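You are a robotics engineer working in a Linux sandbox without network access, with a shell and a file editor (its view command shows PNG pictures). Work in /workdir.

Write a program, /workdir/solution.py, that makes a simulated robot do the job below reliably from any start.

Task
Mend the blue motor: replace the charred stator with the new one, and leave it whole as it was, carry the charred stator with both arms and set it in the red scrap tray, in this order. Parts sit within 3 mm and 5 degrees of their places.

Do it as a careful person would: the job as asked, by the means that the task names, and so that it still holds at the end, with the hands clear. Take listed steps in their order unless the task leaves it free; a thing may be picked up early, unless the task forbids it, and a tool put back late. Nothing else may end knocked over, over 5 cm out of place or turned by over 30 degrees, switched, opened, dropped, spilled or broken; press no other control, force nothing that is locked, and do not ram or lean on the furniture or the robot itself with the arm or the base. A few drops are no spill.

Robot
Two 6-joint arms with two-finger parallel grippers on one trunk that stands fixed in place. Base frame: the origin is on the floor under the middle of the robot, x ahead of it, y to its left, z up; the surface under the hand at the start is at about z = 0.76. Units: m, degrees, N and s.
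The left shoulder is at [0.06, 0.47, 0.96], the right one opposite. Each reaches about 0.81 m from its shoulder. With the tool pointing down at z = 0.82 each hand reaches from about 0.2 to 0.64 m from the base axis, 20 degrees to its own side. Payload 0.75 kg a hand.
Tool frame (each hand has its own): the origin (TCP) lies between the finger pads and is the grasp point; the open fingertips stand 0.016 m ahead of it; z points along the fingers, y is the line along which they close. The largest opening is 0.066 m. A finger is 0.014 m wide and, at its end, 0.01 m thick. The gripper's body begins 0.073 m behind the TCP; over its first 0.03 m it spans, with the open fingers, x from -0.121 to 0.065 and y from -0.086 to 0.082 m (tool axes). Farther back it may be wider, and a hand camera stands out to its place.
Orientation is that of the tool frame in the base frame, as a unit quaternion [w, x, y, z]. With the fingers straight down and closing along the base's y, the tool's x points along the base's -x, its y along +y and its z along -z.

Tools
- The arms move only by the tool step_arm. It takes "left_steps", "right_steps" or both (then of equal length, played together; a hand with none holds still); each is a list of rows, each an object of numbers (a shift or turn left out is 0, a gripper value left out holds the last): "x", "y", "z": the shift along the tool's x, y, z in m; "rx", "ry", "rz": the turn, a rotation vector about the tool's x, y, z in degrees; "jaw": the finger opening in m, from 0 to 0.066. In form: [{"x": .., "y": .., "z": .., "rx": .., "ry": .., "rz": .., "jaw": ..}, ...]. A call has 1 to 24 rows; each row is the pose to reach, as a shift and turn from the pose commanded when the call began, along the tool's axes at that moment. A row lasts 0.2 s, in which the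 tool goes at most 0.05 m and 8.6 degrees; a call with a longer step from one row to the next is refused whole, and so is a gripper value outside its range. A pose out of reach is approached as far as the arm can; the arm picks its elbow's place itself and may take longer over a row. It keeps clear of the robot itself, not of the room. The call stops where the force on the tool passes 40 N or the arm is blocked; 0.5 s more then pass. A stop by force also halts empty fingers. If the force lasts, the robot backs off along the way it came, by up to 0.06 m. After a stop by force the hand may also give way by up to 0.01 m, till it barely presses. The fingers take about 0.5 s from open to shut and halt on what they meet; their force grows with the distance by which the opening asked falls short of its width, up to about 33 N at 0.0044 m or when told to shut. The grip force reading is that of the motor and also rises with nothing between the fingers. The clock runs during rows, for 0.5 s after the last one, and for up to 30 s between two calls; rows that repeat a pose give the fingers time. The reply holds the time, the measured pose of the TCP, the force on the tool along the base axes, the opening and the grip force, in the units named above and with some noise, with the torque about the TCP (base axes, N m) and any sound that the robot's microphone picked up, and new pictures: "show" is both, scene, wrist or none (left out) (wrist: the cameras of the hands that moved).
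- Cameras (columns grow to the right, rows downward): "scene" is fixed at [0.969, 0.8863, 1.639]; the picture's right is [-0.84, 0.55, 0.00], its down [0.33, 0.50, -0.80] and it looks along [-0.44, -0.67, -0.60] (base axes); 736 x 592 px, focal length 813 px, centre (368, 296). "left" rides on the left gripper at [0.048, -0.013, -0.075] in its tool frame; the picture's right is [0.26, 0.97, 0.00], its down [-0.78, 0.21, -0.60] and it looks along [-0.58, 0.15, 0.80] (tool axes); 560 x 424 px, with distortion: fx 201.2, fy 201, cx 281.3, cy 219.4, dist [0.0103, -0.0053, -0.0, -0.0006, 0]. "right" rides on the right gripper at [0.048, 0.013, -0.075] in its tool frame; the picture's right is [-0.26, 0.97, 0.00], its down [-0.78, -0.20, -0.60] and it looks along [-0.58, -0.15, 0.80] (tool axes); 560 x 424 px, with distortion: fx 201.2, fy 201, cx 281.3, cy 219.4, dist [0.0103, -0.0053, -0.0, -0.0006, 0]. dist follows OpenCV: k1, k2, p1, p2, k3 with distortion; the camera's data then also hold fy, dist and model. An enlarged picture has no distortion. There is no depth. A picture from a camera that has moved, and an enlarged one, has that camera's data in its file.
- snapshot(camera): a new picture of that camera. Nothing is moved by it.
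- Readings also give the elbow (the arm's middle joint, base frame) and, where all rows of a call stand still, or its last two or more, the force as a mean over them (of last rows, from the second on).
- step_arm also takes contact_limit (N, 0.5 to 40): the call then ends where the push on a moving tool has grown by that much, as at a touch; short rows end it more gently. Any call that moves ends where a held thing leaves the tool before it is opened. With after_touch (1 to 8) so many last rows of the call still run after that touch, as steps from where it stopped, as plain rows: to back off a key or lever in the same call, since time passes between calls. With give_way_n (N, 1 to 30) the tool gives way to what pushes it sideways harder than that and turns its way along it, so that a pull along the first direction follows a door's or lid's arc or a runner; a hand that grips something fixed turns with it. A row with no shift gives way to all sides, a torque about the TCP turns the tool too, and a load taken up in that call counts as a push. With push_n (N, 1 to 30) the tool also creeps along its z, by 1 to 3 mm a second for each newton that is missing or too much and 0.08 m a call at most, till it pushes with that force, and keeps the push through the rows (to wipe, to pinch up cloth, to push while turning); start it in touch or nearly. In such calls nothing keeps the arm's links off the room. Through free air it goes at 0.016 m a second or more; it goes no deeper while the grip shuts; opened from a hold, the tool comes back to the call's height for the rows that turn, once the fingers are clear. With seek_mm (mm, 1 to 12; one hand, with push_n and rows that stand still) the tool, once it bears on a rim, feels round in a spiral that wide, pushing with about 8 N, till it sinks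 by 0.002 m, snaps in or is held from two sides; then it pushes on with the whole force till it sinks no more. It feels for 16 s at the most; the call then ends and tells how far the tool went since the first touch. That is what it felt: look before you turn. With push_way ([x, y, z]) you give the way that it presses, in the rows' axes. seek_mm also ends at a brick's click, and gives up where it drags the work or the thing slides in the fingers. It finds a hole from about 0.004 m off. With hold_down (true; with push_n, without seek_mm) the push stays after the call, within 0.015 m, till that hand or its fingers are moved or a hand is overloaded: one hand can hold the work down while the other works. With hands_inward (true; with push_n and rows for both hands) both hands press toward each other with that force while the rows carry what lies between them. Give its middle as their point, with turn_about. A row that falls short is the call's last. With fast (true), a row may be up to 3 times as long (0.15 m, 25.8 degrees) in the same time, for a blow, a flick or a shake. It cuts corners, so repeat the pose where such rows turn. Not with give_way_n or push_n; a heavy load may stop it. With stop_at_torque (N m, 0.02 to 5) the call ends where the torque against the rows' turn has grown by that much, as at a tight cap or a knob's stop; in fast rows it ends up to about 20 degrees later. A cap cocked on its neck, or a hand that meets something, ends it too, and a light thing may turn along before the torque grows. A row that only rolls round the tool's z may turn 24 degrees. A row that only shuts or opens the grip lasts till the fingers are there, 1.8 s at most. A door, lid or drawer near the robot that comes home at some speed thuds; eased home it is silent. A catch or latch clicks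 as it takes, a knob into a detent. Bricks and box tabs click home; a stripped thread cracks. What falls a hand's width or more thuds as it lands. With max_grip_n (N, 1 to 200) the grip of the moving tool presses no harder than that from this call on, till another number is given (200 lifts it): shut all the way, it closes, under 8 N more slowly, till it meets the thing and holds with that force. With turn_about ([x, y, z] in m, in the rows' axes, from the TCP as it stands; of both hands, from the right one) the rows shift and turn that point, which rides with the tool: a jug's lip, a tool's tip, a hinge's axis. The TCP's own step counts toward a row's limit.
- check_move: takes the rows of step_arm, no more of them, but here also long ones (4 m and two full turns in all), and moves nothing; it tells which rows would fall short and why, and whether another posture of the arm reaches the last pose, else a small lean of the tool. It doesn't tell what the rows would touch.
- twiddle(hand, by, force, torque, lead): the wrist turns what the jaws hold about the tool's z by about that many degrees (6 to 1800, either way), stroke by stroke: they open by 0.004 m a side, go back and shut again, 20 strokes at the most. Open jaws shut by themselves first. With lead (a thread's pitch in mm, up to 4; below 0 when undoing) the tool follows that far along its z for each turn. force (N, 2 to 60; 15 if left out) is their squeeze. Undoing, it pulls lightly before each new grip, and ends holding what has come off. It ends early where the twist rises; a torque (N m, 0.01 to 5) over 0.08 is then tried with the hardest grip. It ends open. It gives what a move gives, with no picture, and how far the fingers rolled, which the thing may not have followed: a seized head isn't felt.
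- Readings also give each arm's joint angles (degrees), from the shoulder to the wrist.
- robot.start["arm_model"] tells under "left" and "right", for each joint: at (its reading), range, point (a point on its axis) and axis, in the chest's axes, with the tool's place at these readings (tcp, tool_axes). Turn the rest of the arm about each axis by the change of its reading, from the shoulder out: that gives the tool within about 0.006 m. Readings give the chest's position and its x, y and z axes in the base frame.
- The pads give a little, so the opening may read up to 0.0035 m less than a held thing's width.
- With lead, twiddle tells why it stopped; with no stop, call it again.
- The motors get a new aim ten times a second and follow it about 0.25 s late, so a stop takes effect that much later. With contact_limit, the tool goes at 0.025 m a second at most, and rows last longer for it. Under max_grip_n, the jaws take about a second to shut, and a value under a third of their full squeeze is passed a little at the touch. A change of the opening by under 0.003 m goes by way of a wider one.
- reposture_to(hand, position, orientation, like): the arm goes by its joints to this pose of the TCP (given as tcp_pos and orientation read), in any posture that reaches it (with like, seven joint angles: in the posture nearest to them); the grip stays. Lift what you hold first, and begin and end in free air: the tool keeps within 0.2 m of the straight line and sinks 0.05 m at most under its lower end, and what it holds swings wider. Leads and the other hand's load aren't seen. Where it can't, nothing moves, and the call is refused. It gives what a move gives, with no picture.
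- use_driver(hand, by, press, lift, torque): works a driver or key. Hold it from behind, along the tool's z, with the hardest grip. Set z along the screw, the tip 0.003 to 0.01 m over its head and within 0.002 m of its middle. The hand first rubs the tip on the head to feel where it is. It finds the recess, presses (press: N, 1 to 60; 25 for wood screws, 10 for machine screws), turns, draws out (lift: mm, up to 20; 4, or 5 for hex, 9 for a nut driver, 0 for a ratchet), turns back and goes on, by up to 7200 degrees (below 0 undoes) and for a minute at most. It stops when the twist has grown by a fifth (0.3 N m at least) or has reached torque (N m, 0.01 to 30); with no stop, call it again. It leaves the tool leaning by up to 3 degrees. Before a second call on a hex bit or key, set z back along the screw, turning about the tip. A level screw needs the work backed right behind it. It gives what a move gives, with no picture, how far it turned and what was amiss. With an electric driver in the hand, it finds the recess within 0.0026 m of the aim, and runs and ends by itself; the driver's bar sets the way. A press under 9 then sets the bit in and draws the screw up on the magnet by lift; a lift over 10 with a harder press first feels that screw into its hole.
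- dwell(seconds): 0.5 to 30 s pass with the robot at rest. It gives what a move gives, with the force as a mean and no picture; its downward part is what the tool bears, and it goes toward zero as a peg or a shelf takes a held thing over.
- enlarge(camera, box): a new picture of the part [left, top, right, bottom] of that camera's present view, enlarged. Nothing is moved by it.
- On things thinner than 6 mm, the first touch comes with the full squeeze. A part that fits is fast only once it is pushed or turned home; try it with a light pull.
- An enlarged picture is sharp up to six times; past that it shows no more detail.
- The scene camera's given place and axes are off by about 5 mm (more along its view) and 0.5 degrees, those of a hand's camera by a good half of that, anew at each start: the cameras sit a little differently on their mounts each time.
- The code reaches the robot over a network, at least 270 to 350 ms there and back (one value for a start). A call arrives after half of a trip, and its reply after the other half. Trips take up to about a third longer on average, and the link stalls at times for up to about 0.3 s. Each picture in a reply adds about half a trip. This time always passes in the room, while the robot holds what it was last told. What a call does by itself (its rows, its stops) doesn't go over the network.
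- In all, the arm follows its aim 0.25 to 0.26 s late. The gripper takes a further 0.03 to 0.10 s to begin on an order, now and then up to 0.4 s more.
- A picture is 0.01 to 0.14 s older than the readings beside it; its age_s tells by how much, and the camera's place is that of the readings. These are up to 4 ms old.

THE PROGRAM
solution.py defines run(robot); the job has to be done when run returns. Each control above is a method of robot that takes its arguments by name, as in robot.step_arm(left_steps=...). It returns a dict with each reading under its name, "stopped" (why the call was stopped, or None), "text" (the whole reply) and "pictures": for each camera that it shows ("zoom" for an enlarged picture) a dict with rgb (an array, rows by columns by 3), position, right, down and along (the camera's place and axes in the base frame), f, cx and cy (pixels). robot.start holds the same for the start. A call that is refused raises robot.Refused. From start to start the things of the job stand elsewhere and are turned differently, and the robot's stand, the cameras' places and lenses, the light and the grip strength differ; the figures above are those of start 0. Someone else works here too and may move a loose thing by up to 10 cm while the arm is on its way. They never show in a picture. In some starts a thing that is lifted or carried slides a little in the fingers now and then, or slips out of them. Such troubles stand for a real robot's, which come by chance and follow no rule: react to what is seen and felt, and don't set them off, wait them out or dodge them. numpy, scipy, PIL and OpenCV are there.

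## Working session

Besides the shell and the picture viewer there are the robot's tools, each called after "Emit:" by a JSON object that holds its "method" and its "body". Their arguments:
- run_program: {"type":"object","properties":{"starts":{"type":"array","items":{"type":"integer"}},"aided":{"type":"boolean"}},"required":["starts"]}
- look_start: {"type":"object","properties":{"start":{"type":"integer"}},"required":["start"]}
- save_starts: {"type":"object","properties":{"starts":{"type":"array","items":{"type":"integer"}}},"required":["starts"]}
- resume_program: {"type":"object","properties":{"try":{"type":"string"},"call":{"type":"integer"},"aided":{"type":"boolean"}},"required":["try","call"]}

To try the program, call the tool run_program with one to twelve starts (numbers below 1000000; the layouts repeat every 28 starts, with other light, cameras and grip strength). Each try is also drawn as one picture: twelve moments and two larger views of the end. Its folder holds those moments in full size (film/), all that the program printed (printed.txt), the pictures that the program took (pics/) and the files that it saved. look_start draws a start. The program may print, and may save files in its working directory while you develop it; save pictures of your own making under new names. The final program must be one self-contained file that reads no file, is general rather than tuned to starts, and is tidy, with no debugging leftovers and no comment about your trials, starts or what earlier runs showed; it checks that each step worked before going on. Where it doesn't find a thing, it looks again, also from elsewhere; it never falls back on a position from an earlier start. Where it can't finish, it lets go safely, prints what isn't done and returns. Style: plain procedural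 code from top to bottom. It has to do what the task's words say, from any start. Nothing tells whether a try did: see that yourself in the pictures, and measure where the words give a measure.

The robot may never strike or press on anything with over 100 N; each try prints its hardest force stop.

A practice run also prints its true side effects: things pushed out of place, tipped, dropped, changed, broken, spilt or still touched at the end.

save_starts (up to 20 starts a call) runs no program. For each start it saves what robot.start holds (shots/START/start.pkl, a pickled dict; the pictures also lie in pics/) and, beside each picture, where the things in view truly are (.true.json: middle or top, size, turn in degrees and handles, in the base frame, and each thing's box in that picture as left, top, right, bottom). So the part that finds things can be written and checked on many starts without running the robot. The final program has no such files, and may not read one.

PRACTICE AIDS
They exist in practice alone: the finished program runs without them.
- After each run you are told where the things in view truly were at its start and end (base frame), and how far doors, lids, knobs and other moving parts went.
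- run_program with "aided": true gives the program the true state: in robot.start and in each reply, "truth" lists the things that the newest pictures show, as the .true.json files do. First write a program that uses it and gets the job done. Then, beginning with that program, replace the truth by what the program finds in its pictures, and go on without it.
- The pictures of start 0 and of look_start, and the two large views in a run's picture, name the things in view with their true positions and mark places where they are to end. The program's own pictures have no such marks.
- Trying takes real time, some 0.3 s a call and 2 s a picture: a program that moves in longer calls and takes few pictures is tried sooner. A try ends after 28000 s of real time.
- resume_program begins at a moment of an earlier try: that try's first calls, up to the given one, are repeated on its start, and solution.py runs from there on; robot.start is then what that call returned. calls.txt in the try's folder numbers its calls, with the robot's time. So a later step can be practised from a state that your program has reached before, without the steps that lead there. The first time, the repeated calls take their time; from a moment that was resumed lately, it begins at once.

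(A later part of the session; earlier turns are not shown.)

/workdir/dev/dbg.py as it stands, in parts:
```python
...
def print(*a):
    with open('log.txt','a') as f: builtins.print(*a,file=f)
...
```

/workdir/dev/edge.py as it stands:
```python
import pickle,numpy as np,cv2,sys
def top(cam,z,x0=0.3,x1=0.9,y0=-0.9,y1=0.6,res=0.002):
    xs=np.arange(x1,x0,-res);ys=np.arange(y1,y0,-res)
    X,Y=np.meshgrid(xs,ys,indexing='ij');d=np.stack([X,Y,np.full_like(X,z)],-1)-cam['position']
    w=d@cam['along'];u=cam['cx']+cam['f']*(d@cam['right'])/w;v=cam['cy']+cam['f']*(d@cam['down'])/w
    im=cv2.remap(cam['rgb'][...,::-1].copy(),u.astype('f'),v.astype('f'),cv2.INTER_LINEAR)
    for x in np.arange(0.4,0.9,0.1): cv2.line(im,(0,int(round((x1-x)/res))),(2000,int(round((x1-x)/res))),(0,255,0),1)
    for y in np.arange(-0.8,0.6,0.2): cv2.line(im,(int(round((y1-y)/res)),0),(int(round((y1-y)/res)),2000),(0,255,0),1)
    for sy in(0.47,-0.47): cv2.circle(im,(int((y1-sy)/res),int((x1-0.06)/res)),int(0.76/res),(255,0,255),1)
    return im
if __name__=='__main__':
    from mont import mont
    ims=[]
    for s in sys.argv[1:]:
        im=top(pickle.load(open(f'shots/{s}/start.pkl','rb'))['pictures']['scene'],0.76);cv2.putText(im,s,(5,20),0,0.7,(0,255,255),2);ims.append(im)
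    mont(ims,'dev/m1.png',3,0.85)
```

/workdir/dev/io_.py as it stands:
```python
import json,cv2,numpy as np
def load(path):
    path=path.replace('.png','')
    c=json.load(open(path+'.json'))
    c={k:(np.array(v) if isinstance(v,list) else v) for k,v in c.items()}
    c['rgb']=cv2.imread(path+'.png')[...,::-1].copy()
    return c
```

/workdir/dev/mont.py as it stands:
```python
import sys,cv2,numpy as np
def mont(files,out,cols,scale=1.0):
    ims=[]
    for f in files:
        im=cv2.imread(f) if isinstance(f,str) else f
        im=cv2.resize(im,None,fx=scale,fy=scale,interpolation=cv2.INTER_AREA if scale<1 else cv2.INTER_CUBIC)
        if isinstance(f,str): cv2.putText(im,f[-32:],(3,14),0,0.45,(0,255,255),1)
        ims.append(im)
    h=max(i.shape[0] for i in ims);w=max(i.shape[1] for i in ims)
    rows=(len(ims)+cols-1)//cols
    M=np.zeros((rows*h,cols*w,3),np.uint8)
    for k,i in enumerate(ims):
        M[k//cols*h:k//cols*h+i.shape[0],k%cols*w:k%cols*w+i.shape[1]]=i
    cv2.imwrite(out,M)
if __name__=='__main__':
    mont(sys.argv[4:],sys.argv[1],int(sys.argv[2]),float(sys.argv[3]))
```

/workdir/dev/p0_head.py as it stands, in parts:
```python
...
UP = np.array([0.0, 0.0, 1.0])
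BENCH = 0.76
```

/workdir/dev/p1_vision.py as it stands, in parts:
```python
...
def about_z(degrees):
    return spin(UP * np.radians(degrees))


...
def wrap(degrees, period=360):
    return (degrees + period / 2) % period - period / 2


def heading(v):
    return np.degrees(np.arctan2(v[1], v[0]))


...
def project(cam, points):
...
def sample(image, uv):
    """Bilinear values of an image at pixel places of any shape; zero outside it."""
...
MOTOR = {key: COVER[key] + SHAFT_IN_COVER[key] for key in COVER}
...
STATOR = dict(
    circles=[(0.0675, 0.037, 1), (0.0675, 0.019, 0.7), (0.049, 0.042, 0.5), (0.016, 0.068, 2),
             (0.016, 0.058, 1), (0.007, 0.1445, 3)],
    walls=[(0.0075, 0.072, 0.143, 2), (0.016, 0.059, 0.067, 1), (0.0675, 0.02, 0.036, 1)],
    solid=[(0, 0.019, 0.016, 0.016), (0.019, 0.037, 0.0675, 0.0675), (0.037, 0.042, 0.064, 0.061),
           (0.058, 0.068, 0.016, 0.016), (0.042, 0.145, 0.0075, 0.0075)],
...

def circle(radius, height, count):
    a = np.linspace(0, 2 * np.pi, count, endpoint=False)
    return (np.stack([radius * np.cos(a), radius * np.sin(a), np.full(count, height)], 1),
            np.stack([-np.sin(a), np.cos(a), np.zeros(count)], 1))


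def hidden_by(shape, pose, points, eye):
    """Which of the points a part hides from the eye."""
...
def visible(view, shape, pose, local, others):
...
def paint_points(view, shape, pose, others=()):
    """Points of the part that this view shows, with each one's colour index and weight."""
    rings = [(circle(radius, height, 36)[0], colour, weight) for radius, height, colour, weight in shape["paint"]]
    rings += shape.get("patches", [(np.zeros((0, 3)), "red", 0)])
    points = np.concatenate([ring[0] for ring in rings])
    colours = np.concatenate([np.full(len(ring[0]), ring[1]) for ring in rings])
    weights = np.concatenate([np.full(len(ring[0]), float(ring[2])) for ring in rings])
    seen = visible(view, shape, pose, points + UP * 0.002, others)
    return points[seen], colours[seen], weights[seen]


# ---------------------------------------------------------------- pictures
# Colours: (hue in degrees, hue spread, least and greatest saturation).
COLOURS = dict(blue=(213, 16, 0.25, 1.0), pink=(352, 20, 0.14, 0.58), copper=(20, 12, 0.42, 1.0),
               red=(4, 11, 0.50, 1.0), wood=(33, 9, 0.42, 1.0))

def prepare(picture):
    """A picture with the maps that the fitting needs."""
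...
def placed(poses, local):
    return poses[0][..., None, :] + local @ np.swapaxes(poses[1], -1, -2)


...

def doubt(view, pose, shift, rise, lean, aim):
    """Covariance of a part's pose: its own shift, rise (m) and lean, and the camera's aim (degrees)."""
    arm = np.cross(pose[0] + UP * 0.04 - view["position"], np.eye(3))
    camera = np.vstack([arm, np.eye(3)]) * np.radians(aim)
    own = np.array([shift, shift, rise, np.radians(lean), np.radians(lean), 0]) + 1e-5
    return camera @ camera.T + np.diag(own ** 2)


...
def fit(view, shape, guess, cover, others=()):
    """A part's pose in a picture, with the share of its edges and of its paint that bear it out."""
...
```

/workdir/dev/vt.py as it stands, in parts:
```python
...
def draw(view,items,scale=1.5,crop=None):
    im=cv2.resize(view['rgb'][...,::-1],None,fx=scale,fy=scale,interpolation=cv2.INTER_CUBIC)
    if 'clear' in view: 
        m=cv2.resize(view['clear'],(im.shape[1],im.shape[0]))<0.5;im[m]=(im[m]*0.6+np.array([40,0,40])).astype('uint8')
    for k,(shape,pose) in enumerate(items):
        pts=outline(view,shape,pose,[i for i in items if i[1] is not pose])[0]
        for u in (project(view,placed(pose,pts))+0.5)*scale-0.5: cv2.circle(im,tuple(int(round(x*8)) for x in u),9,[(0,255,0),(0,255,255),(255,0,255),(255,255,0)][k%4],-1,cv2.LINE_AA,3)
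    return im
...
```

View /workdir/dev/m1.png

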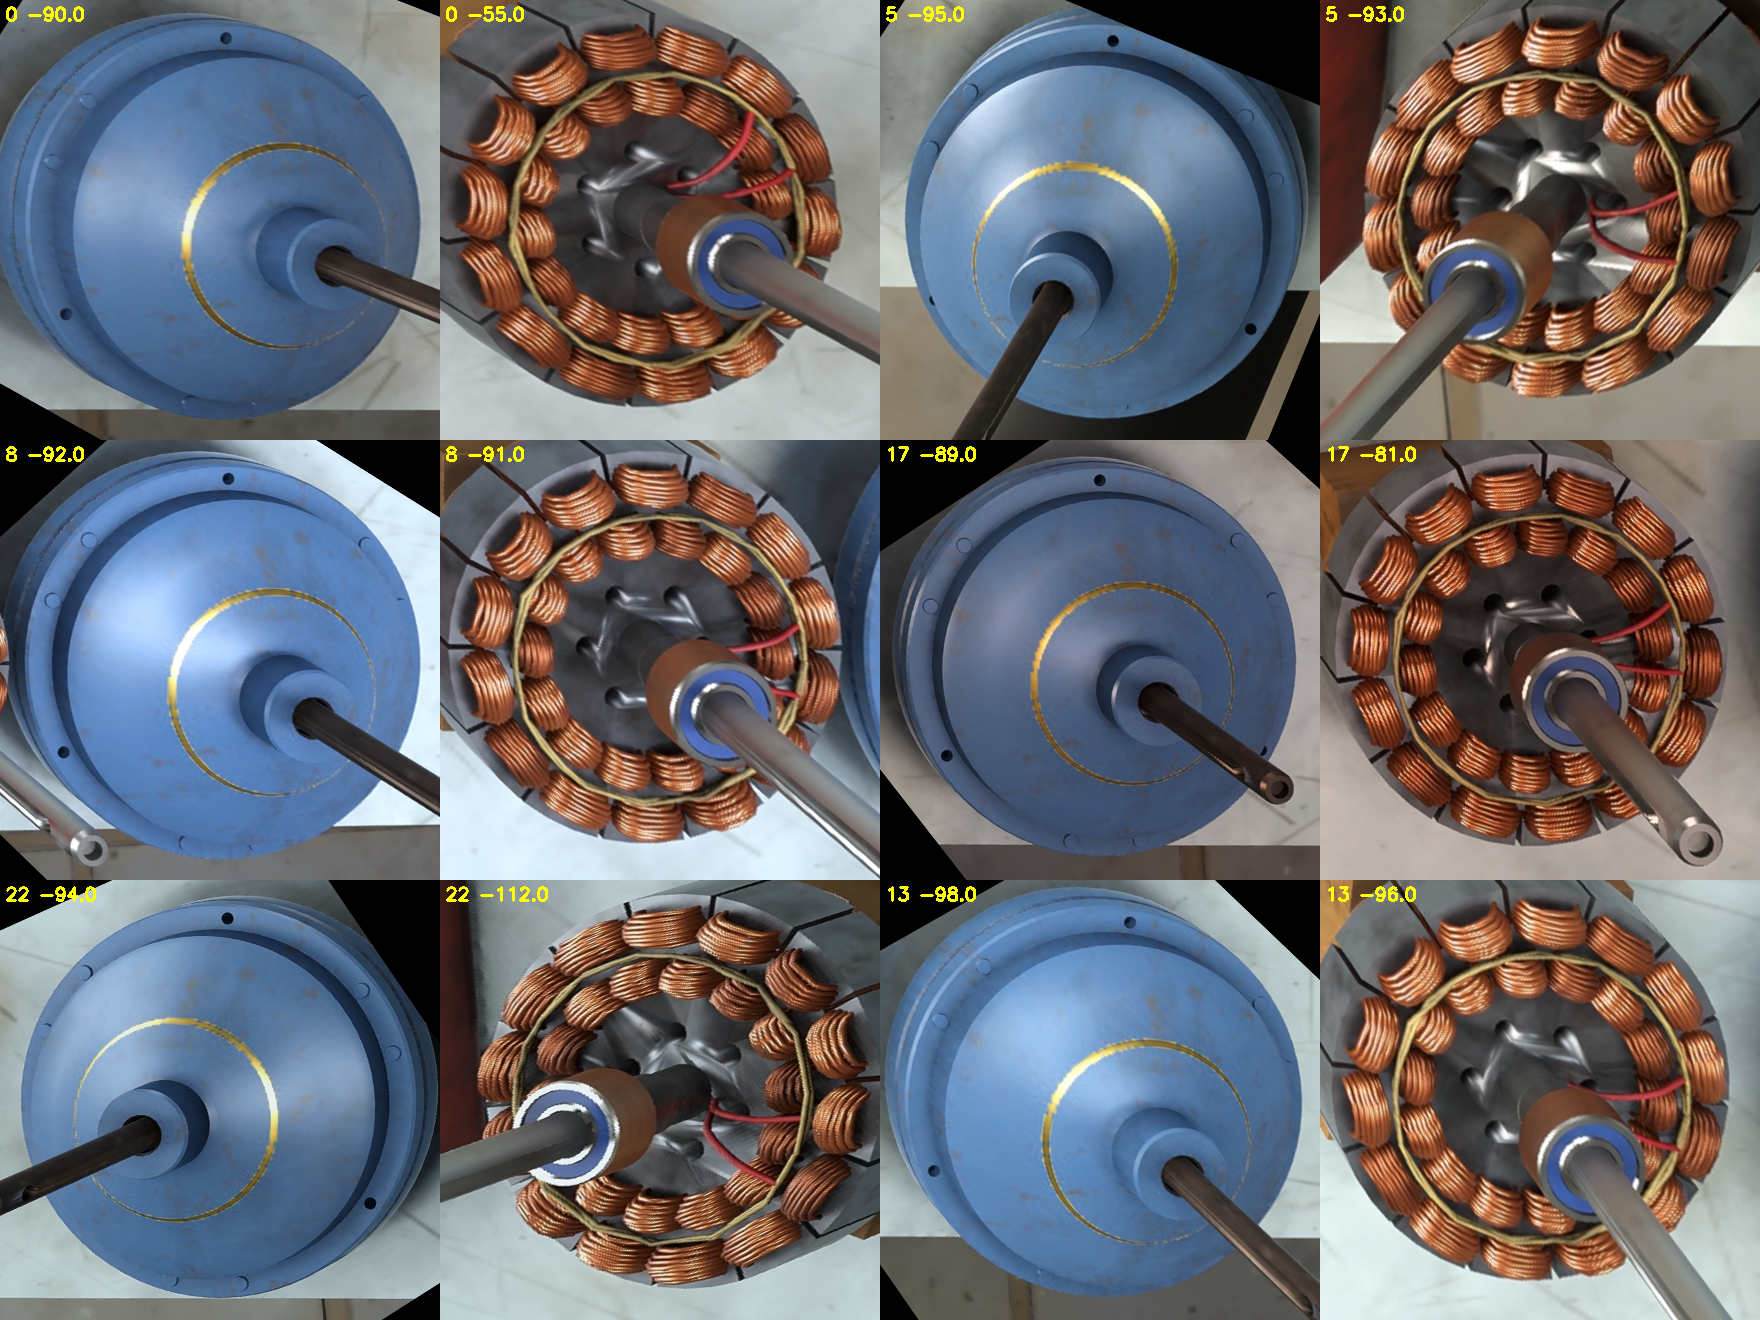

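```bash
cd /workdir; python3 - <<'EOF'
import re
s=open('dev/p1_vision.py').read()
s=s.replace('''def circle(radius, height, count):''','''def square(half_x, half_y, height, weight, corner=0.0):
    """The four sides of a level rectangle, as lines that stop short of its corners."""
    return [line for side in (-1, 1) for line in (
        ((side * half_x, corner - half_y, height), (side * half_x, half_y - corner, height), weight),
        ((corner - half_x, side * half_y, height), (half_x - corner, side * half_y, height), weight))]


def frame(half_x, half_y, height):
    """Points along the sides of a level rectangle."""
    return np.concatenate([np.linspace(a, b, 9)[:-1] for a, b, _ in square(half_x, half_y, height, 0, 0.01)])


TRAY = dict(
    circles=[], walls=[], solid=[], paint=[], blocks=[(0.1, 0.095, 0, 0.035)],
    lines=square(0.1, 0.095, 0.035, 1, 0.015) + square(0.1, 0.095, 0.001, 1, 0.015),
    patches=[(frame(0.092, 0.087, 0.035), "red", 1), (frame(0.05, 0.05, 0.035), "red", 0.5),
             (frame(0.112, 0.107, 0), "red", -1), (frame(0.15, 0.145, 0), "red", -0.5)])
REST = dict(
    circles=[(0.0165, 0.03, 2)], walls=[], solid=[], paint=[], blocks=[(0.05, 0.05, 0, 0.03)],
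    lines=square(0.05, 0.05, 0.03, 1) + square(0.05, 0.05, 0.001, 0.5),
    patches=[(frame(0.043, 0.043, 0.03), "wood", 1), (frame(0.028, 0.028, 0.03), "wood", 0.5),
             (frame(0.062, 0.062, 0), "wood", -1)])


def circle(radius, height, count):''')
s=s.replace('''def doubt(view, pose, shift, rise, lean, aim):
    """Covariance of a part's pose: its own shift, rise (m) and lean, and the camera's aim (degrees)."""''','''def doubt(view, pose, shift, rise, lean, aim, turn=0):
    """Covariance of a part's pose: its own shift, rise (m), lean and turn, and the camera's aim (degrees)."""''')
s=s.replace("own = np.array([shift, shift, rise, np.radians(lean), np.radians(lean), 0]) + 1e-5","own = np.r_[shift, shift, rise, np.radians([lean, lean, turn])] + 1e-5")
s+='''

def likely_places(view, shape, height):
    """The places on the bench where a part's colours show best, the best first."""
    feet = np.stack(np.meshgrid(np.arange(0.32, 0.74, 0.006), np.arange(-0.6, 0.5, 0.006), height), -1).reshape(-1, 3)
    whole = dict(view, clear=np.ones_like(view["clear"]))
    middle = view["position"] + view["along"] * (height - view["position"][2]) / view["along"][2]
    spots, colours, tints = paint_points(whole, shape, (middle, about_z(90)))
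    uv = project(view, feet[:, None] + spots @ about_z(90).T)
    score = sum(sample(view[colour], uv[:, colours == colour]) @ tints[colours == colour] for colour in set(colours))
    places = []
    while len(places) < 3 and score.max() > 0.12 * tints[tints > 0].sum():
        places.append(feet[score.argmax()])
        score[np.linalg.norm(feet - places[-1], axis=1) < 0.08] = 0
    return places


def bench_edge(view):
    """The x of the bench's near edge: the line across the picture with dark floor on one side of it."""
    x, y = np.meshgrid(np.arange(0.28, 0.56, 0.002), np.arange(-0.5, 0.35, 0.01), indexing="ij")
    best = (0, None)
    for slope in np.arange(-0.04, 0.041, 0.005):
        uv = project(view, np.stack([x + slope * y, y, np.full(x.shape, BENCH)], -1))
        tone, seen = sample(view["tone"], uv).min(-1), sample(view["clear"], uv) > 0.99
        step = (np.clip(tone[4:] - tone[:-4], 0, 0.3) * seen[4:] * seen[:-4]).sum(1)
        step = np.convolve(step, [1, 2, 1], "same")
        best = max(best, (step.max(), x[step.argmax() + 2, 0]))
    return best[1]
'''
open('dev/p1_vision.py','w').write(s)
EOF
cat > dev/t6.py <<'EOF'
from vt import *
import json,pickle
ims=[]
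E={s:(0.435 if s%28 in (5,8,9,10,14,15,16,17,19,20,21,23) else 0.385) for s in range(40)}
for s in range(int(sys.argv[1]),int(sys.argv[2])):
    v=prepare(pickle.load(open(f'/workdir/shots/{s}/start.pkl','rb'))['pictures']['scene'])
    T={t['name']:t for t in json.load(open(f'/workdir/shots/{s}/pics/000_scene.true.json'))['things']}
    out=f'{s} e={bench_edge(v):.3f} ';items=[];t0=time.time()
    for n,shape,h in (('blue fan top cover',MOTOR,0.796),('new stator',STATOR,0.781),('red scrap tray',TRAY,0.76)):
        res=[]
        for p in likely_places(v,shape,h):
            g=(p,about_z(90 if shape is TRAY else 0))
            res.append(fit(v,shape,g,doubt(v,g,0.01,0.002,0.1,0,15*(shape is TRAY))))
        res.sort(key=lambda r:-r[1]-r[2]);p=res[0][0];items.append((shape,p))
        tp=np.array(T[n]['centre'][:2]) if n in T else np.array([np.nan]*2)
        out+=f"| {((p[0][:2]-tp)*1000).round()} "+' '.join(f'{r[1]:.2f}/{r[2]:.2f}' for r in res)
        if shape is TRAY and n in T: out+=f" dy={wrap(heading(p[1][:,0])-T[n]['yaw'],180):.1f}"
        if shape is STATOR: ex=p[0][0]-tp[0]
    print(out,f'{time.time()-t0:.1f}s')
    ims.append(draw(v,items,1.0))
mont(ims[:6],'/workdir/dev/m1.png',3,0.8)
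EOF
cd dev; python3 t6.py 0 28
```

```text
0 e=0.384 | [-5. -4.] 0.75/0.93 0.74/0.92 0.40/0.72| [-4. -5.] 0.89/0.92 0.52/0.32 0.22/0.23| [-6. -7.] 0.65/0.89 0.65/0.89 0.58/0.89 dy=-0.1 2.2s
1 e=0.390 | [5. 5.] 0.71/0.95 0.72/0.94 0.39/0.69| [4. 5.] 0.87/0.89 0.28/0.43 0.23/0.40| [0. 3.] 0.94/0.91 0.91/0.91 0.67/0.91 dy=0.0 2.3s
2 e=0.388 | [-2.  2.] 0.76/0.96 0.75/0.96 0.26/0.60| [-1.  1.] 0.68/0.96 0.15/0.34 0.13/0.31| [ 0. -2.] 0.85/1.00 0.84/1.00 0.82/1.00 dy=0.8 2.4s
3 e=0.394 | [5. 0.] 0.83/0.98 0.80/0.98 0.42/0.71| [4. 1.] 0.86/0.91 0.14/0.26 0.11/0.25| [nan nan] 0.94/0.85 0.77/0.85 0.75/0.85 2.2s
4 e=0.400 | [ 7. 13.] 0.74/0.99 0.70/0.99 0.70/0.98| [9. 9.] 0.74/0.84 0.20/0.20 0.14/0.21| [11.  3.] 0.66/0.85 0.66/0.84 0.35/0.98 dy=0.2 2.5s
5 e=0.458 | [ 18. -25.] 0.72/0.96 0.70/0.95 0.64/0.96| [ 18. -30.] 0.73/0.85 0.32/0.64 0.27/0.54| [ 23. -48.] 0.58/0.96 0.45/0.88 0.38/0.70 dy=0.6 2.2s
6 e=0.388 | [ 3. -1.] 0.76/0.97 0.75/0.97 0.74/0.97| [-0. -1.] 0.69/0.85 0.31/0.26 0.30/0.25| [-5.  1.] 0.59/0.44 0.55/0.40 0.35/0.33 dy=1.2 2.4s
7 e=0.402 | [19. -2.] 0.67/0.97 0.66/0.95 0.66/0.95| [13. -5.] 0.76/0.83 0.25/0.36 0.14/0.36| [ 8. -5.] 0.62/0.91 0.61/0.90 0.59/0.90 dy=0.7 2.2s
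8 e=0.446 | [10. -6.] 0.74/0.94 0.72/0.94 0.70/0.95| [ 8. -6.] 0.83/0.87 0.48/0.27 0.30/0.14| [ 7. -6.] 0.76/0.67 0.75/0.66 0.73/0.67 dy=1.1 2.8s
9 e=0.428 | [-7. -3.] 0.75/0.96 0.75/0.96 0.70/0.97| [-8. -2.] 0.88/0.93 0.26/0.39 0.17/0.46| [-12.   1.] 0.98/0.89 0.98/0.89 0.73/0.85 dy=0.2 2.9s
10 e=0.448 | [ 7. -1.] 0.74/0.99 0.70/0.99 0.69/1.00| [ 7. -6.] 0.69/0.94 0.22/0.30 0.19/0.31| [  8. -14.] 0.72/0.92 0.67/0.94 0.65/0.93 dy=0.8 2.9s
11 e=0.388 | [-2. 10.] 0.85/1.00 0.82/1.00 0.81/1.00| [-1.  8.] 0.86/0.89 0.23/0.23 0.15/0.24| [-4.  4.] 0.73/0.87 0.72/0.88 0.69/0.84 dy=-0.7 3.2s
12 e=0.400 | [13. -5.] 0.72/0.90 0.70/0.90 0.68/0.90| [11. -7.] 0.82/0.96 0.14/0.33 0.18/0.29| [ 6. -8.] 0.84/0.92 0.83/0.92 0.48/1.00 dy=0.4 2.7s
13 e=0.400 | [14. -2.] 0.66/0.98 0.67/0.96 0.64/0.98| [ 8. -7.] 0.71/0.88 0.21/0.26 0.17/0.29| [ 12. -11.] 0.58/0.91 0.57/0.87 0.53/0.91 dy=-0.1 2.5s
14 e=0.442 | [ 6. -2.] 0.74/0.98 0.73/0.98 0.31/0.72| [ 5. -1.] 0.82/0.92 0.18/0.25 0.19/0.23| [23. -0.] 0.71/0.97 0.67/0.84 0.61/0.84 dy=0.1 2.5s
15 e=0.442 | [3. 4.] 0.76/0.97 0.75/0.97 0.74/0.97| [2. 2.] 0.79/0.91 0.49/0.30 0.18/0.17| [26. -1.] 0.54/0.91 0.44/0.86 0.41/0.87 dy=-0.2 2.7s
16 e=0.476 | [-12.  -4.] 0.76/0.88 0.73/0.88 0.42/0.65| [-11.  -2.] 0.80/0.93 0.22/0.35 0.25/0.31| [-10.  -2.] 0.85/0.86 0.86/0.85 0.85/0.85 dy=-0.1 2.2s
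17 e=0.438 | [-3.  3.] 0.86/0.96 0.84/0.95 0.82/0.96| [-1.  3.] 0.83/0.92 0.15/0.32 0.13/0.31| [nan nan] 0.52/0.91 0.42/0.90 0.40/0.89 2.7s
18 e=0.396 | [ 6. -1.] 0.80/0.93 0.72/0.93 0.72/0.93| [ 6. -1.] 0.84/0.87 0.19/0.27 0.17/0.26| [ 4. -3.] 0.66/0.90 0.56/0.99 0.61/0.90 dy=0.1 2.8s
19 e=0.442 | [-1. -7.] 0.83/0.98 0.82/0.98 0.80/0.98| [ 1. -5.] 0.80/0.94 0.22/0.35 0.18/0.33| [ 6. -6.] 0.75/0.89 0.73/0.88 0.67/0.89 dy=-0.4 2.6s
20 e=0.438 | [-2.  4.] 0.67/0.94 0.67/0.94 0.67/0.94| [0. 7.] 0.80/0.90 0.19/0.33 0.24/0.27| [1. 8.] 0.70/0.60 0.63/0.59 0.62/0.60 dy=-0.2 2.9s
21 e=0.424 | [-14.  -7.] 0.75/0.96 0.73/0.95 0.38/0.77| [-13.  -7.] 0.84/0.91 0.20/0.11 0.12/0.15| [nan nan] 1.00/0.78 0.98/0.78 0.97/0.78 2.0s
22 e=0.398 | [10. -9.] 0.84/0.96 0.84/0.95 0.84/0.95| [ 9. -5.] 0.87/0.87 0.35/0.33 0.32/0.29| [nan nan] 0.67/0.38 0.55/0.36 0.56/0.23 1.8s
23 e=0.436 | [ 1. -1.] 0.78/0.98 0.75/0.98 0.74/0.98| [-1.  1.] 0.84/0.94 0.20/0.34 0.20/0.31| [-5.  3.] 0.92/0.83 0.92/0.83 0.73/0.93 dy=0.7 2.3s
24 e=0.382 | [-6. 11.] 0.83/0.95 0.79/0.95 0.77/0.96| [-6.  9.] 0.88/0.88 0.23/0.32 0.17/0.30| [-8.  6.] 0.70/0.88 0.69/0.88 0.33/0.61 dy=-0.2 2.0s
25 e=0.380 | [-6.  6.] 0.66/0.95 0.66/0.95 0.65/0.95| [-6.  8.] 0.84/0.90 0.17/0.31 0.22/0.25| [-9. 12.] 0.97/0.92 0.96/0.92 0.73/0.92 dy=0.1 2.1s
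26 e=0.378 | [-4.  0.] 0.75/0.98 0.75/0.98 0.73/0.98| [-7.  2.] 0.79/0.84 0.31/0.35 0.35/0.28| [-9.  4.] 0.65/0.54 0.50/0.55 0.40/0.33 dy=0.9 2.1s
27 e=0.374 | [-13.   4.] 0.77/0.96 0.73/0.97 0.74/0.96| [-13.   5.] 0.86/0.84 0.81/0.83 0.21/0.24| [-12.   6.] 0.82/0.78 0.78/0.77 0.56/0.81 dy=-0.0 2.1s
```

```bash
cd /workdir; cat > dev/t7.py <<'EOF'
from vt import *
import json,pickle
ims=[]
for s in (0,5,8,17,22,13):
    v=prepare(load(f'/workdir/runs/027_start{s}/pics/004_zoom'))
    p=likely_places(v,TRAY,0.76)[0];g=(p,about_z(90))
    p,sh,pa=fit(v,TRAY,g,doubt(v,g,0.012,0.01,0.1,0,15));print(s,p[0],heading(p[1][:,0]),sh,pa)
    ims.append(draw(v,[(TRAY,p)],0.8))
for s in (16,6,26):
    v=prepare(pickle.load(open(f'/workdir/shots/{s}/start.pkl','rb'))['pictures']['scene']);ims.append(draw(v,[],0.8))
mont(ims,'/workdir/dev/m1.png',3,1)
EOF
cd dev; python3 t7.py
```

```text
Traceback (most recent call last):
  File "/workdir/dev/t7.py", line 6, in <module>
    p=likely_places(v,TRAY,0.76)[0];g=(p,about_z(90))
      ~~~~~~~~~~~~~^^^^^^^^^^^^^
  File "/workdir/dev/p1_vision.py", line 343, in likely_places
    while len(places) < 3 and score.max() > 0.12 * tints[tints > 0].sum():
                              ^^^^^^^^^
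AttributeError: 'int' object has no attribute 'max'
```

View /workdir/dev/m1.png

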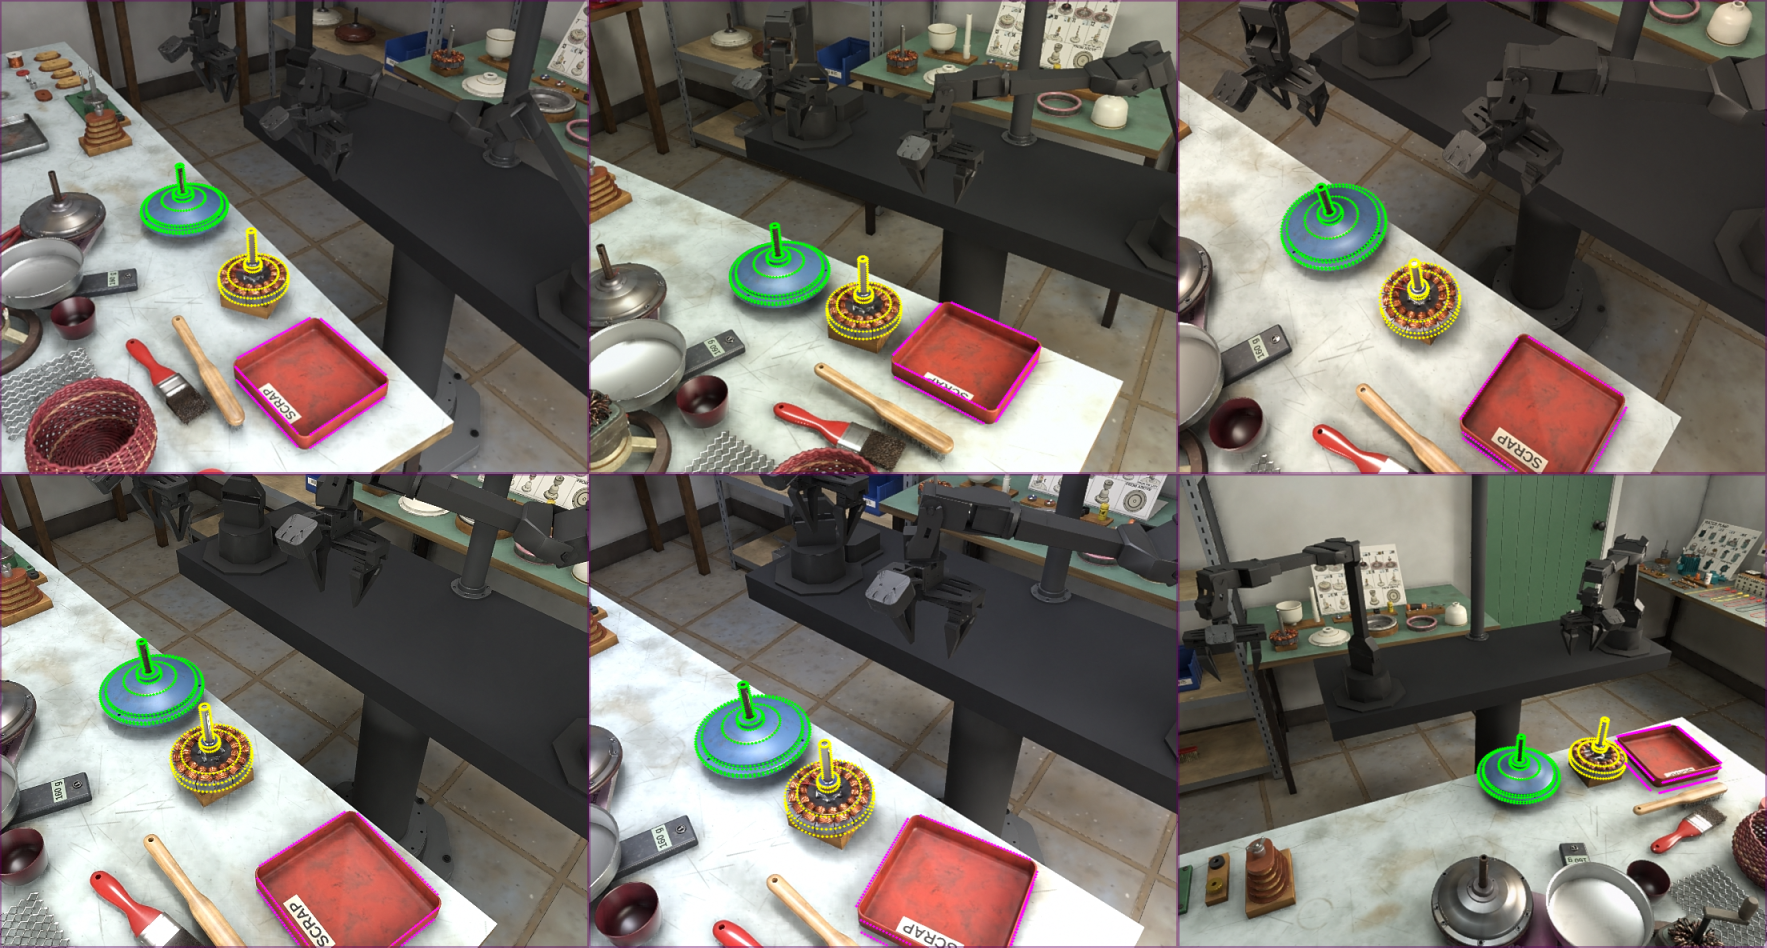

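```bash
cd /workdir/dev; sed -i "s|p=likely_places(v,TRAY,0.76)\[0\]|p=likely_places(prepare(load(f'/workdir/runs/027_start{s}/pics/001_scene')),TRAY,0.76)[0]|" t7.py; python3 t7.py
```

```text
0 [0.5354 0.2697 0.7528] 94.98090535972732 0.9166666666666666 0.8935890626162291
5 [0.5996 0.1792 0.7679] 85.72098300737697 0.350434443740933 0.5329058039933443
8 [0.58   0.1865 0.7519] 99.07929292788045 1.0 0.6408253223211928
17 [0.5659 0.2401 0.7491] 93.80430992629216 1.0 0.9115548781726671
22 [0.5498 0.2904 0.7565] 94.23027483819234 0.9403362334878357 0.33376556625201675
13 [0.5457 0.2836 0.7448] 89.83454357199005 0.7271917800490673 0.9009227012478126
```

View /workdir/dev/m1.png

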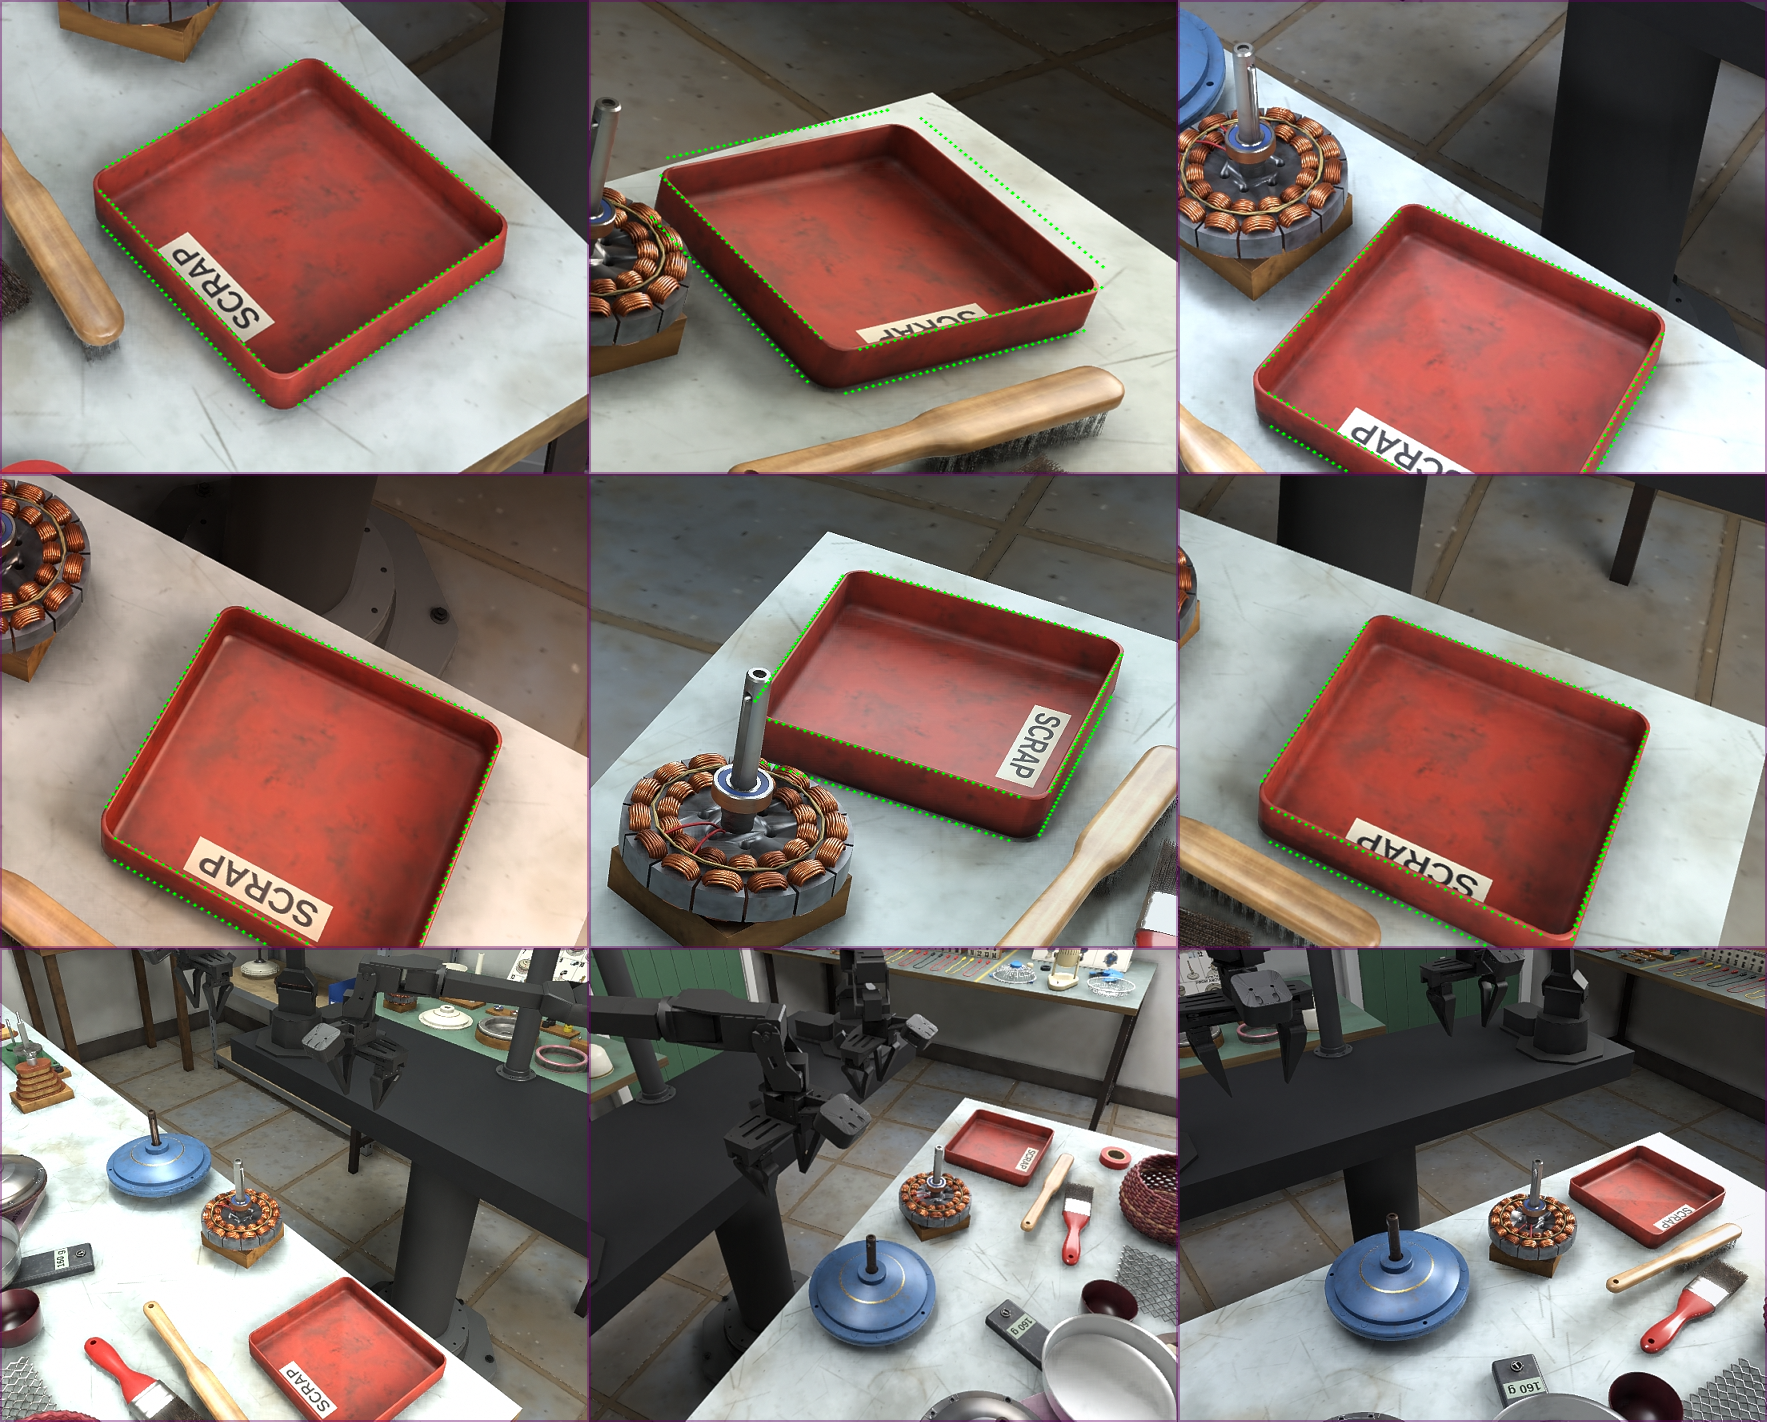

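```bash
cd /workdir; python3 - <<'EOF'
s=open('dev/p1_vision.py').read()
s=s.replace('''    lines=square(0.1, 0.095, 0.035, 1, 0.015) + square(0.1, 0.095, 0.001, 1, 0.015),
    patches=[(frame(0.092, 0.087, 0.035), "red", 1), (frame(0.05, 0.05, 0.035), "red", 0.5),
             (frame(0.112, 0.107, 0), "red", -1), (frame(0.15, 0.145, 0), "red", -0.5)])''','''    lines=square(0.1, 0.095, 0.035, 1, 0.015) + square(0.0985, 0.0935, 0.002, 1, 0.015),
    patches=[(frame(0.096, 0.091, 0.034), "red", 1), (frame(0.101, 0.096, 0.008), "red", 1),
             (frame(0.05, 0.05, 0.035), "red", 0.5), (frame(0.105, 0.1, 0), "red", -1),
             (frame(0.105, 0.1, 0.037), "red", -1)])''')
s=s.replace('''             (frame(0.062, 0.062, 0), "wood", -1)])''','''             (frame(0.056, 0.056, 0), "wood", -1), (frame(0.056, 0.056, 0.032), "wood", -1)])''')
s=s.replace('''    seen = visible(view, shape, pose, points + UP * 0.002, others)
''','''    seen = visible(view, shape, pose, points + UP * 0.002, others)
    if "blocks" in shape:
        world = placed(pose, points)
        seen &= (weights > 0) | ~hidden_by(shape, pose, world, 2 * world - view["position"])
''')
s=s.replace('red=(4, 11, 0.50, 1.0)','red=(4, 12, 0.33, 1.0)')
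open('dev/p1_vision.py','w').write(s)
EOF
cd dev; python3 t7.py; python3 t6.py 0 28 | awk -F'|' '{print $1,$3,$4}' | cut -c1-140; cd ..; python3 dev/edge.py 16 8 0; python3 -c "
import json
for s in (16,8):print([(t['name'],t['centre']) for t in json.load(open(f'/workdir/shots/{s}/pics/000_scene.true.json'))['things']])"
```

```text
0 [0.5403 0.2767 0.7609] 94.96569728203004 1.0 0.8028883930528536
5 [0.5943 0.1867 0.7598] 84.71443391297734 0.45794392523364486 0.6313970698975027
8 [0.5836 0.1861 0.7556] 99.25099224966826 0.9015151515151515 0.8737816847130364
17 [0.5677 0.2402 0.7485] 93.75811930951319 0.8496732026143791 0.9364912311236063
22 [0.5474 0.2943 0.7538] 94.43836828345947 0.783530519919449 0.7714310709561687
13 [0.545  0.2834 0.7442] 89.78065301336974 0.9428571428571428 0.9193295642973915
0 e=0.384   [-4. -5.] 0.89/0.92 0.52/0.32 0.22/0.23  [-5. -8.] 0.81/0.83 0.75/0.78 0.42/0.68 dy=0.1 4.4s
1 e=0.390   [4. 5.] 0.87/0.89 0.28/0.43 0.23/0.40  [2. 3.] 0.99/0.90 0.93/0.91 0.59/0.60 dy=-0.1 2.7s
2 e=0.388   [-1.  1.] 0.68/0.96 0.15/0.34 0.13/0.31  [ 1. -2.] 0.83/0.68 0.53/0.88 0.55/0.55 dy=0.4 3.0s
3 e=0.394   [4. 1.] 0.86/0.91 0.14/0.26 0.11/0.25  [nan nan] 1.00/0.85 0.70/0.91 0.40/0.68 3.4s
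4 e=0.400   [9. 9.] 0.74/0.84 0.20/0.20 0.14/0.21  [10.  3.] 0.75/0.84 0.67/0.84 0.26/0.37 dy=0.4 3.0s
5 e=0.458   [ 18. -30.] 0.73/0.85 0.32/0.64 0.27/0.54  [ 13. -35.] 0.76/0.57 0.63/0.65 0.67/0.59 dy=1.2 3.0s
6 e=0.388   [-0. -1.] 0.69/0.85 0.31/0.26 0.30/0.25  [-3.  3.] 0.98/0.79 0.69/0.58 0.37/0.43 dy=0.3 3.0s
7 e=0.402   [13. -5.] 0.76/0.83 0.25/0.36 0.14/0.36  [ 9. -7.] 0.71/0.87 0.65/0.89 0.65/0.85 dy=0.1 3.5s
8 e=0.446   [ 8. -6.] 0.83/0.87 0.48/0.27 0.30/0.14  [ 3. -9.] 0.86/0.87 0.77/0.83 0.27/0.39 dy=1.4 3.3s
9 e=0.428   [-8. -2.] 0.88/0.93 0.26/0.39 0.17/0.46  [-10.  -0.] 0.99/0.81 0.98/0.81 0.78/0.81 dy=0.3 2.9s
10 e=0.448   [ 7. -6.] 0.69/0.94 0.22/0.30 0.19/0.31  [  2. -15.] 0.71/0.54 0.69/0.54 0.50/0.57 dy=0.9 2.7s
11 e=0.388   [-1.  8.] 0.86/0.89 0.23/0.23 0.15/0.24  [-2.  3.] 0.79/0.81 0.77/0.81 0.53/0.45 dy=-0.6 3.1s
12 e=0.400   [11. -7.] 0.82/0.96 0.14/0.33 0.18/0.29  [ 5. -8.] 0.90/0.82 0.82/0.83 0.54/0.52 dy=0.3 3.7s
13 e=0.400   [ 8. -7.] 0.71/0.88 0.21/0.26 0.17/0.29  [ 13. -11.] 0.62/0.77 0.49/0.69 0.50/0.64 dy=-0.1 3.5s
14 e=0.442   [ 5. -1.] 0.82/0.92 0.18/0.25 0.19/0.23  [ 1. -3.] 0.94/0.89 0.78/0.87 0.55/0.40 dy=0.1 3.4s
15 e=0.442   [2. 2.] 0.79/0.91 0.49/0.30 0.18/0.17  [0. 3.] 0.83/0.79 0.80/0.77 0.72/0.77 dy=-0.7 2.7s
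16 e=0.476   [-11.  -2.] 0.80/0.93 0.22/0.35 0.25/0.31  [-10.  -2.] 0.92/0.85 0.89/0.85 0.46/0.70 dy=-0.3 3.0s
17 e=0.438   [-1.  3.] 0.83/0.92 0.15/0.32 0.13/0.31  [nan nan] 0.66/0.94 0.61/0.95 0.53/0.93 2.8s
18 e=0.396   [ 6. -1.] 0.84/0.87 0.19/0.27 0.17/0.26  [ 5. -1.] 0.80/0.78 0.73/0.75 0.59/0.78 dy=0.2 2.8s
19 e=0.442   [ 1. -5.] 0.80/0.94 0.22/0.35 0.18/0.33  [ 2. -6.] 0.81/0.77 0.51/0.40 0.32/0.41 dy=-0.8 2.5s
20 e=0.438   [0. 7.] 0.80/0.90 0.19/0.33 0.24/0.27  [ 1. 10.] 1.00/0.77 0.99/0.76 0.99/0.74 dy=-1.1 2.3s
21 e=0.424   [-13.  -7.] 0.84/0.91 0.20/0.11 0.12/0.15  [nan nan] 1.00/0.78 0.95/0.79 0.38/0.38 2.2s
22 e=0.398   [ 9. -5.] 0.87/0.87 0.35/0.33 0.32/0.29  [nan nan] 0.97/0.72 0.55/0.54 0.56/0.36 2.2s
23 e=0.436   [-1.  1.] 0.84/0.94 0.20/0.34 0.20/0.31  [-3.  3.] 0.99/0.69 0.99/0.67 0.35/0.45 dy=0.7 2.4s
24 e=0.382   [-6.  9.] 0.88/0.88 0.23/0.32 0.17/0.30  [-7.  7.] 0.80/0.73 0.77/0.73 0.49/0.62 dy=-0.3 1.9s
25 e=0.380   [-6.  8.] 0.84/0.90 0.17/0.31 0.22/0.25  [-6. 11.] 0.97/0.82 0.97/0.81 0.87/0.82 dy=0.0 2.6s
26 e=0.378   [-7.  2.] 0.79/0.84 0.31/0.35 0.35/0.28  [-10.   7.] 1.00/0.81 1.00/0.81 1.00/0.78 dy=-0.4 3.3s
27 e=0.374   [-13.   5.] 0.86/0.84 0.81/0.83 0.21/0.24  [-12.   5.] 0.95/0.88 0.96/0.87 0.89/0.87 dy=-0.3 2.1sTraceback (most recent call last):
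  File "<string>", line 3, in <module>
    for s in (16,8):print([(t['name'],t['centre']) for t in json.load(open(f'/workdir/shots/{s}/pics/000_scene.true.json'))['things']])
                                      ~^^^^^^^^^^
KeyError: 'centre'
```

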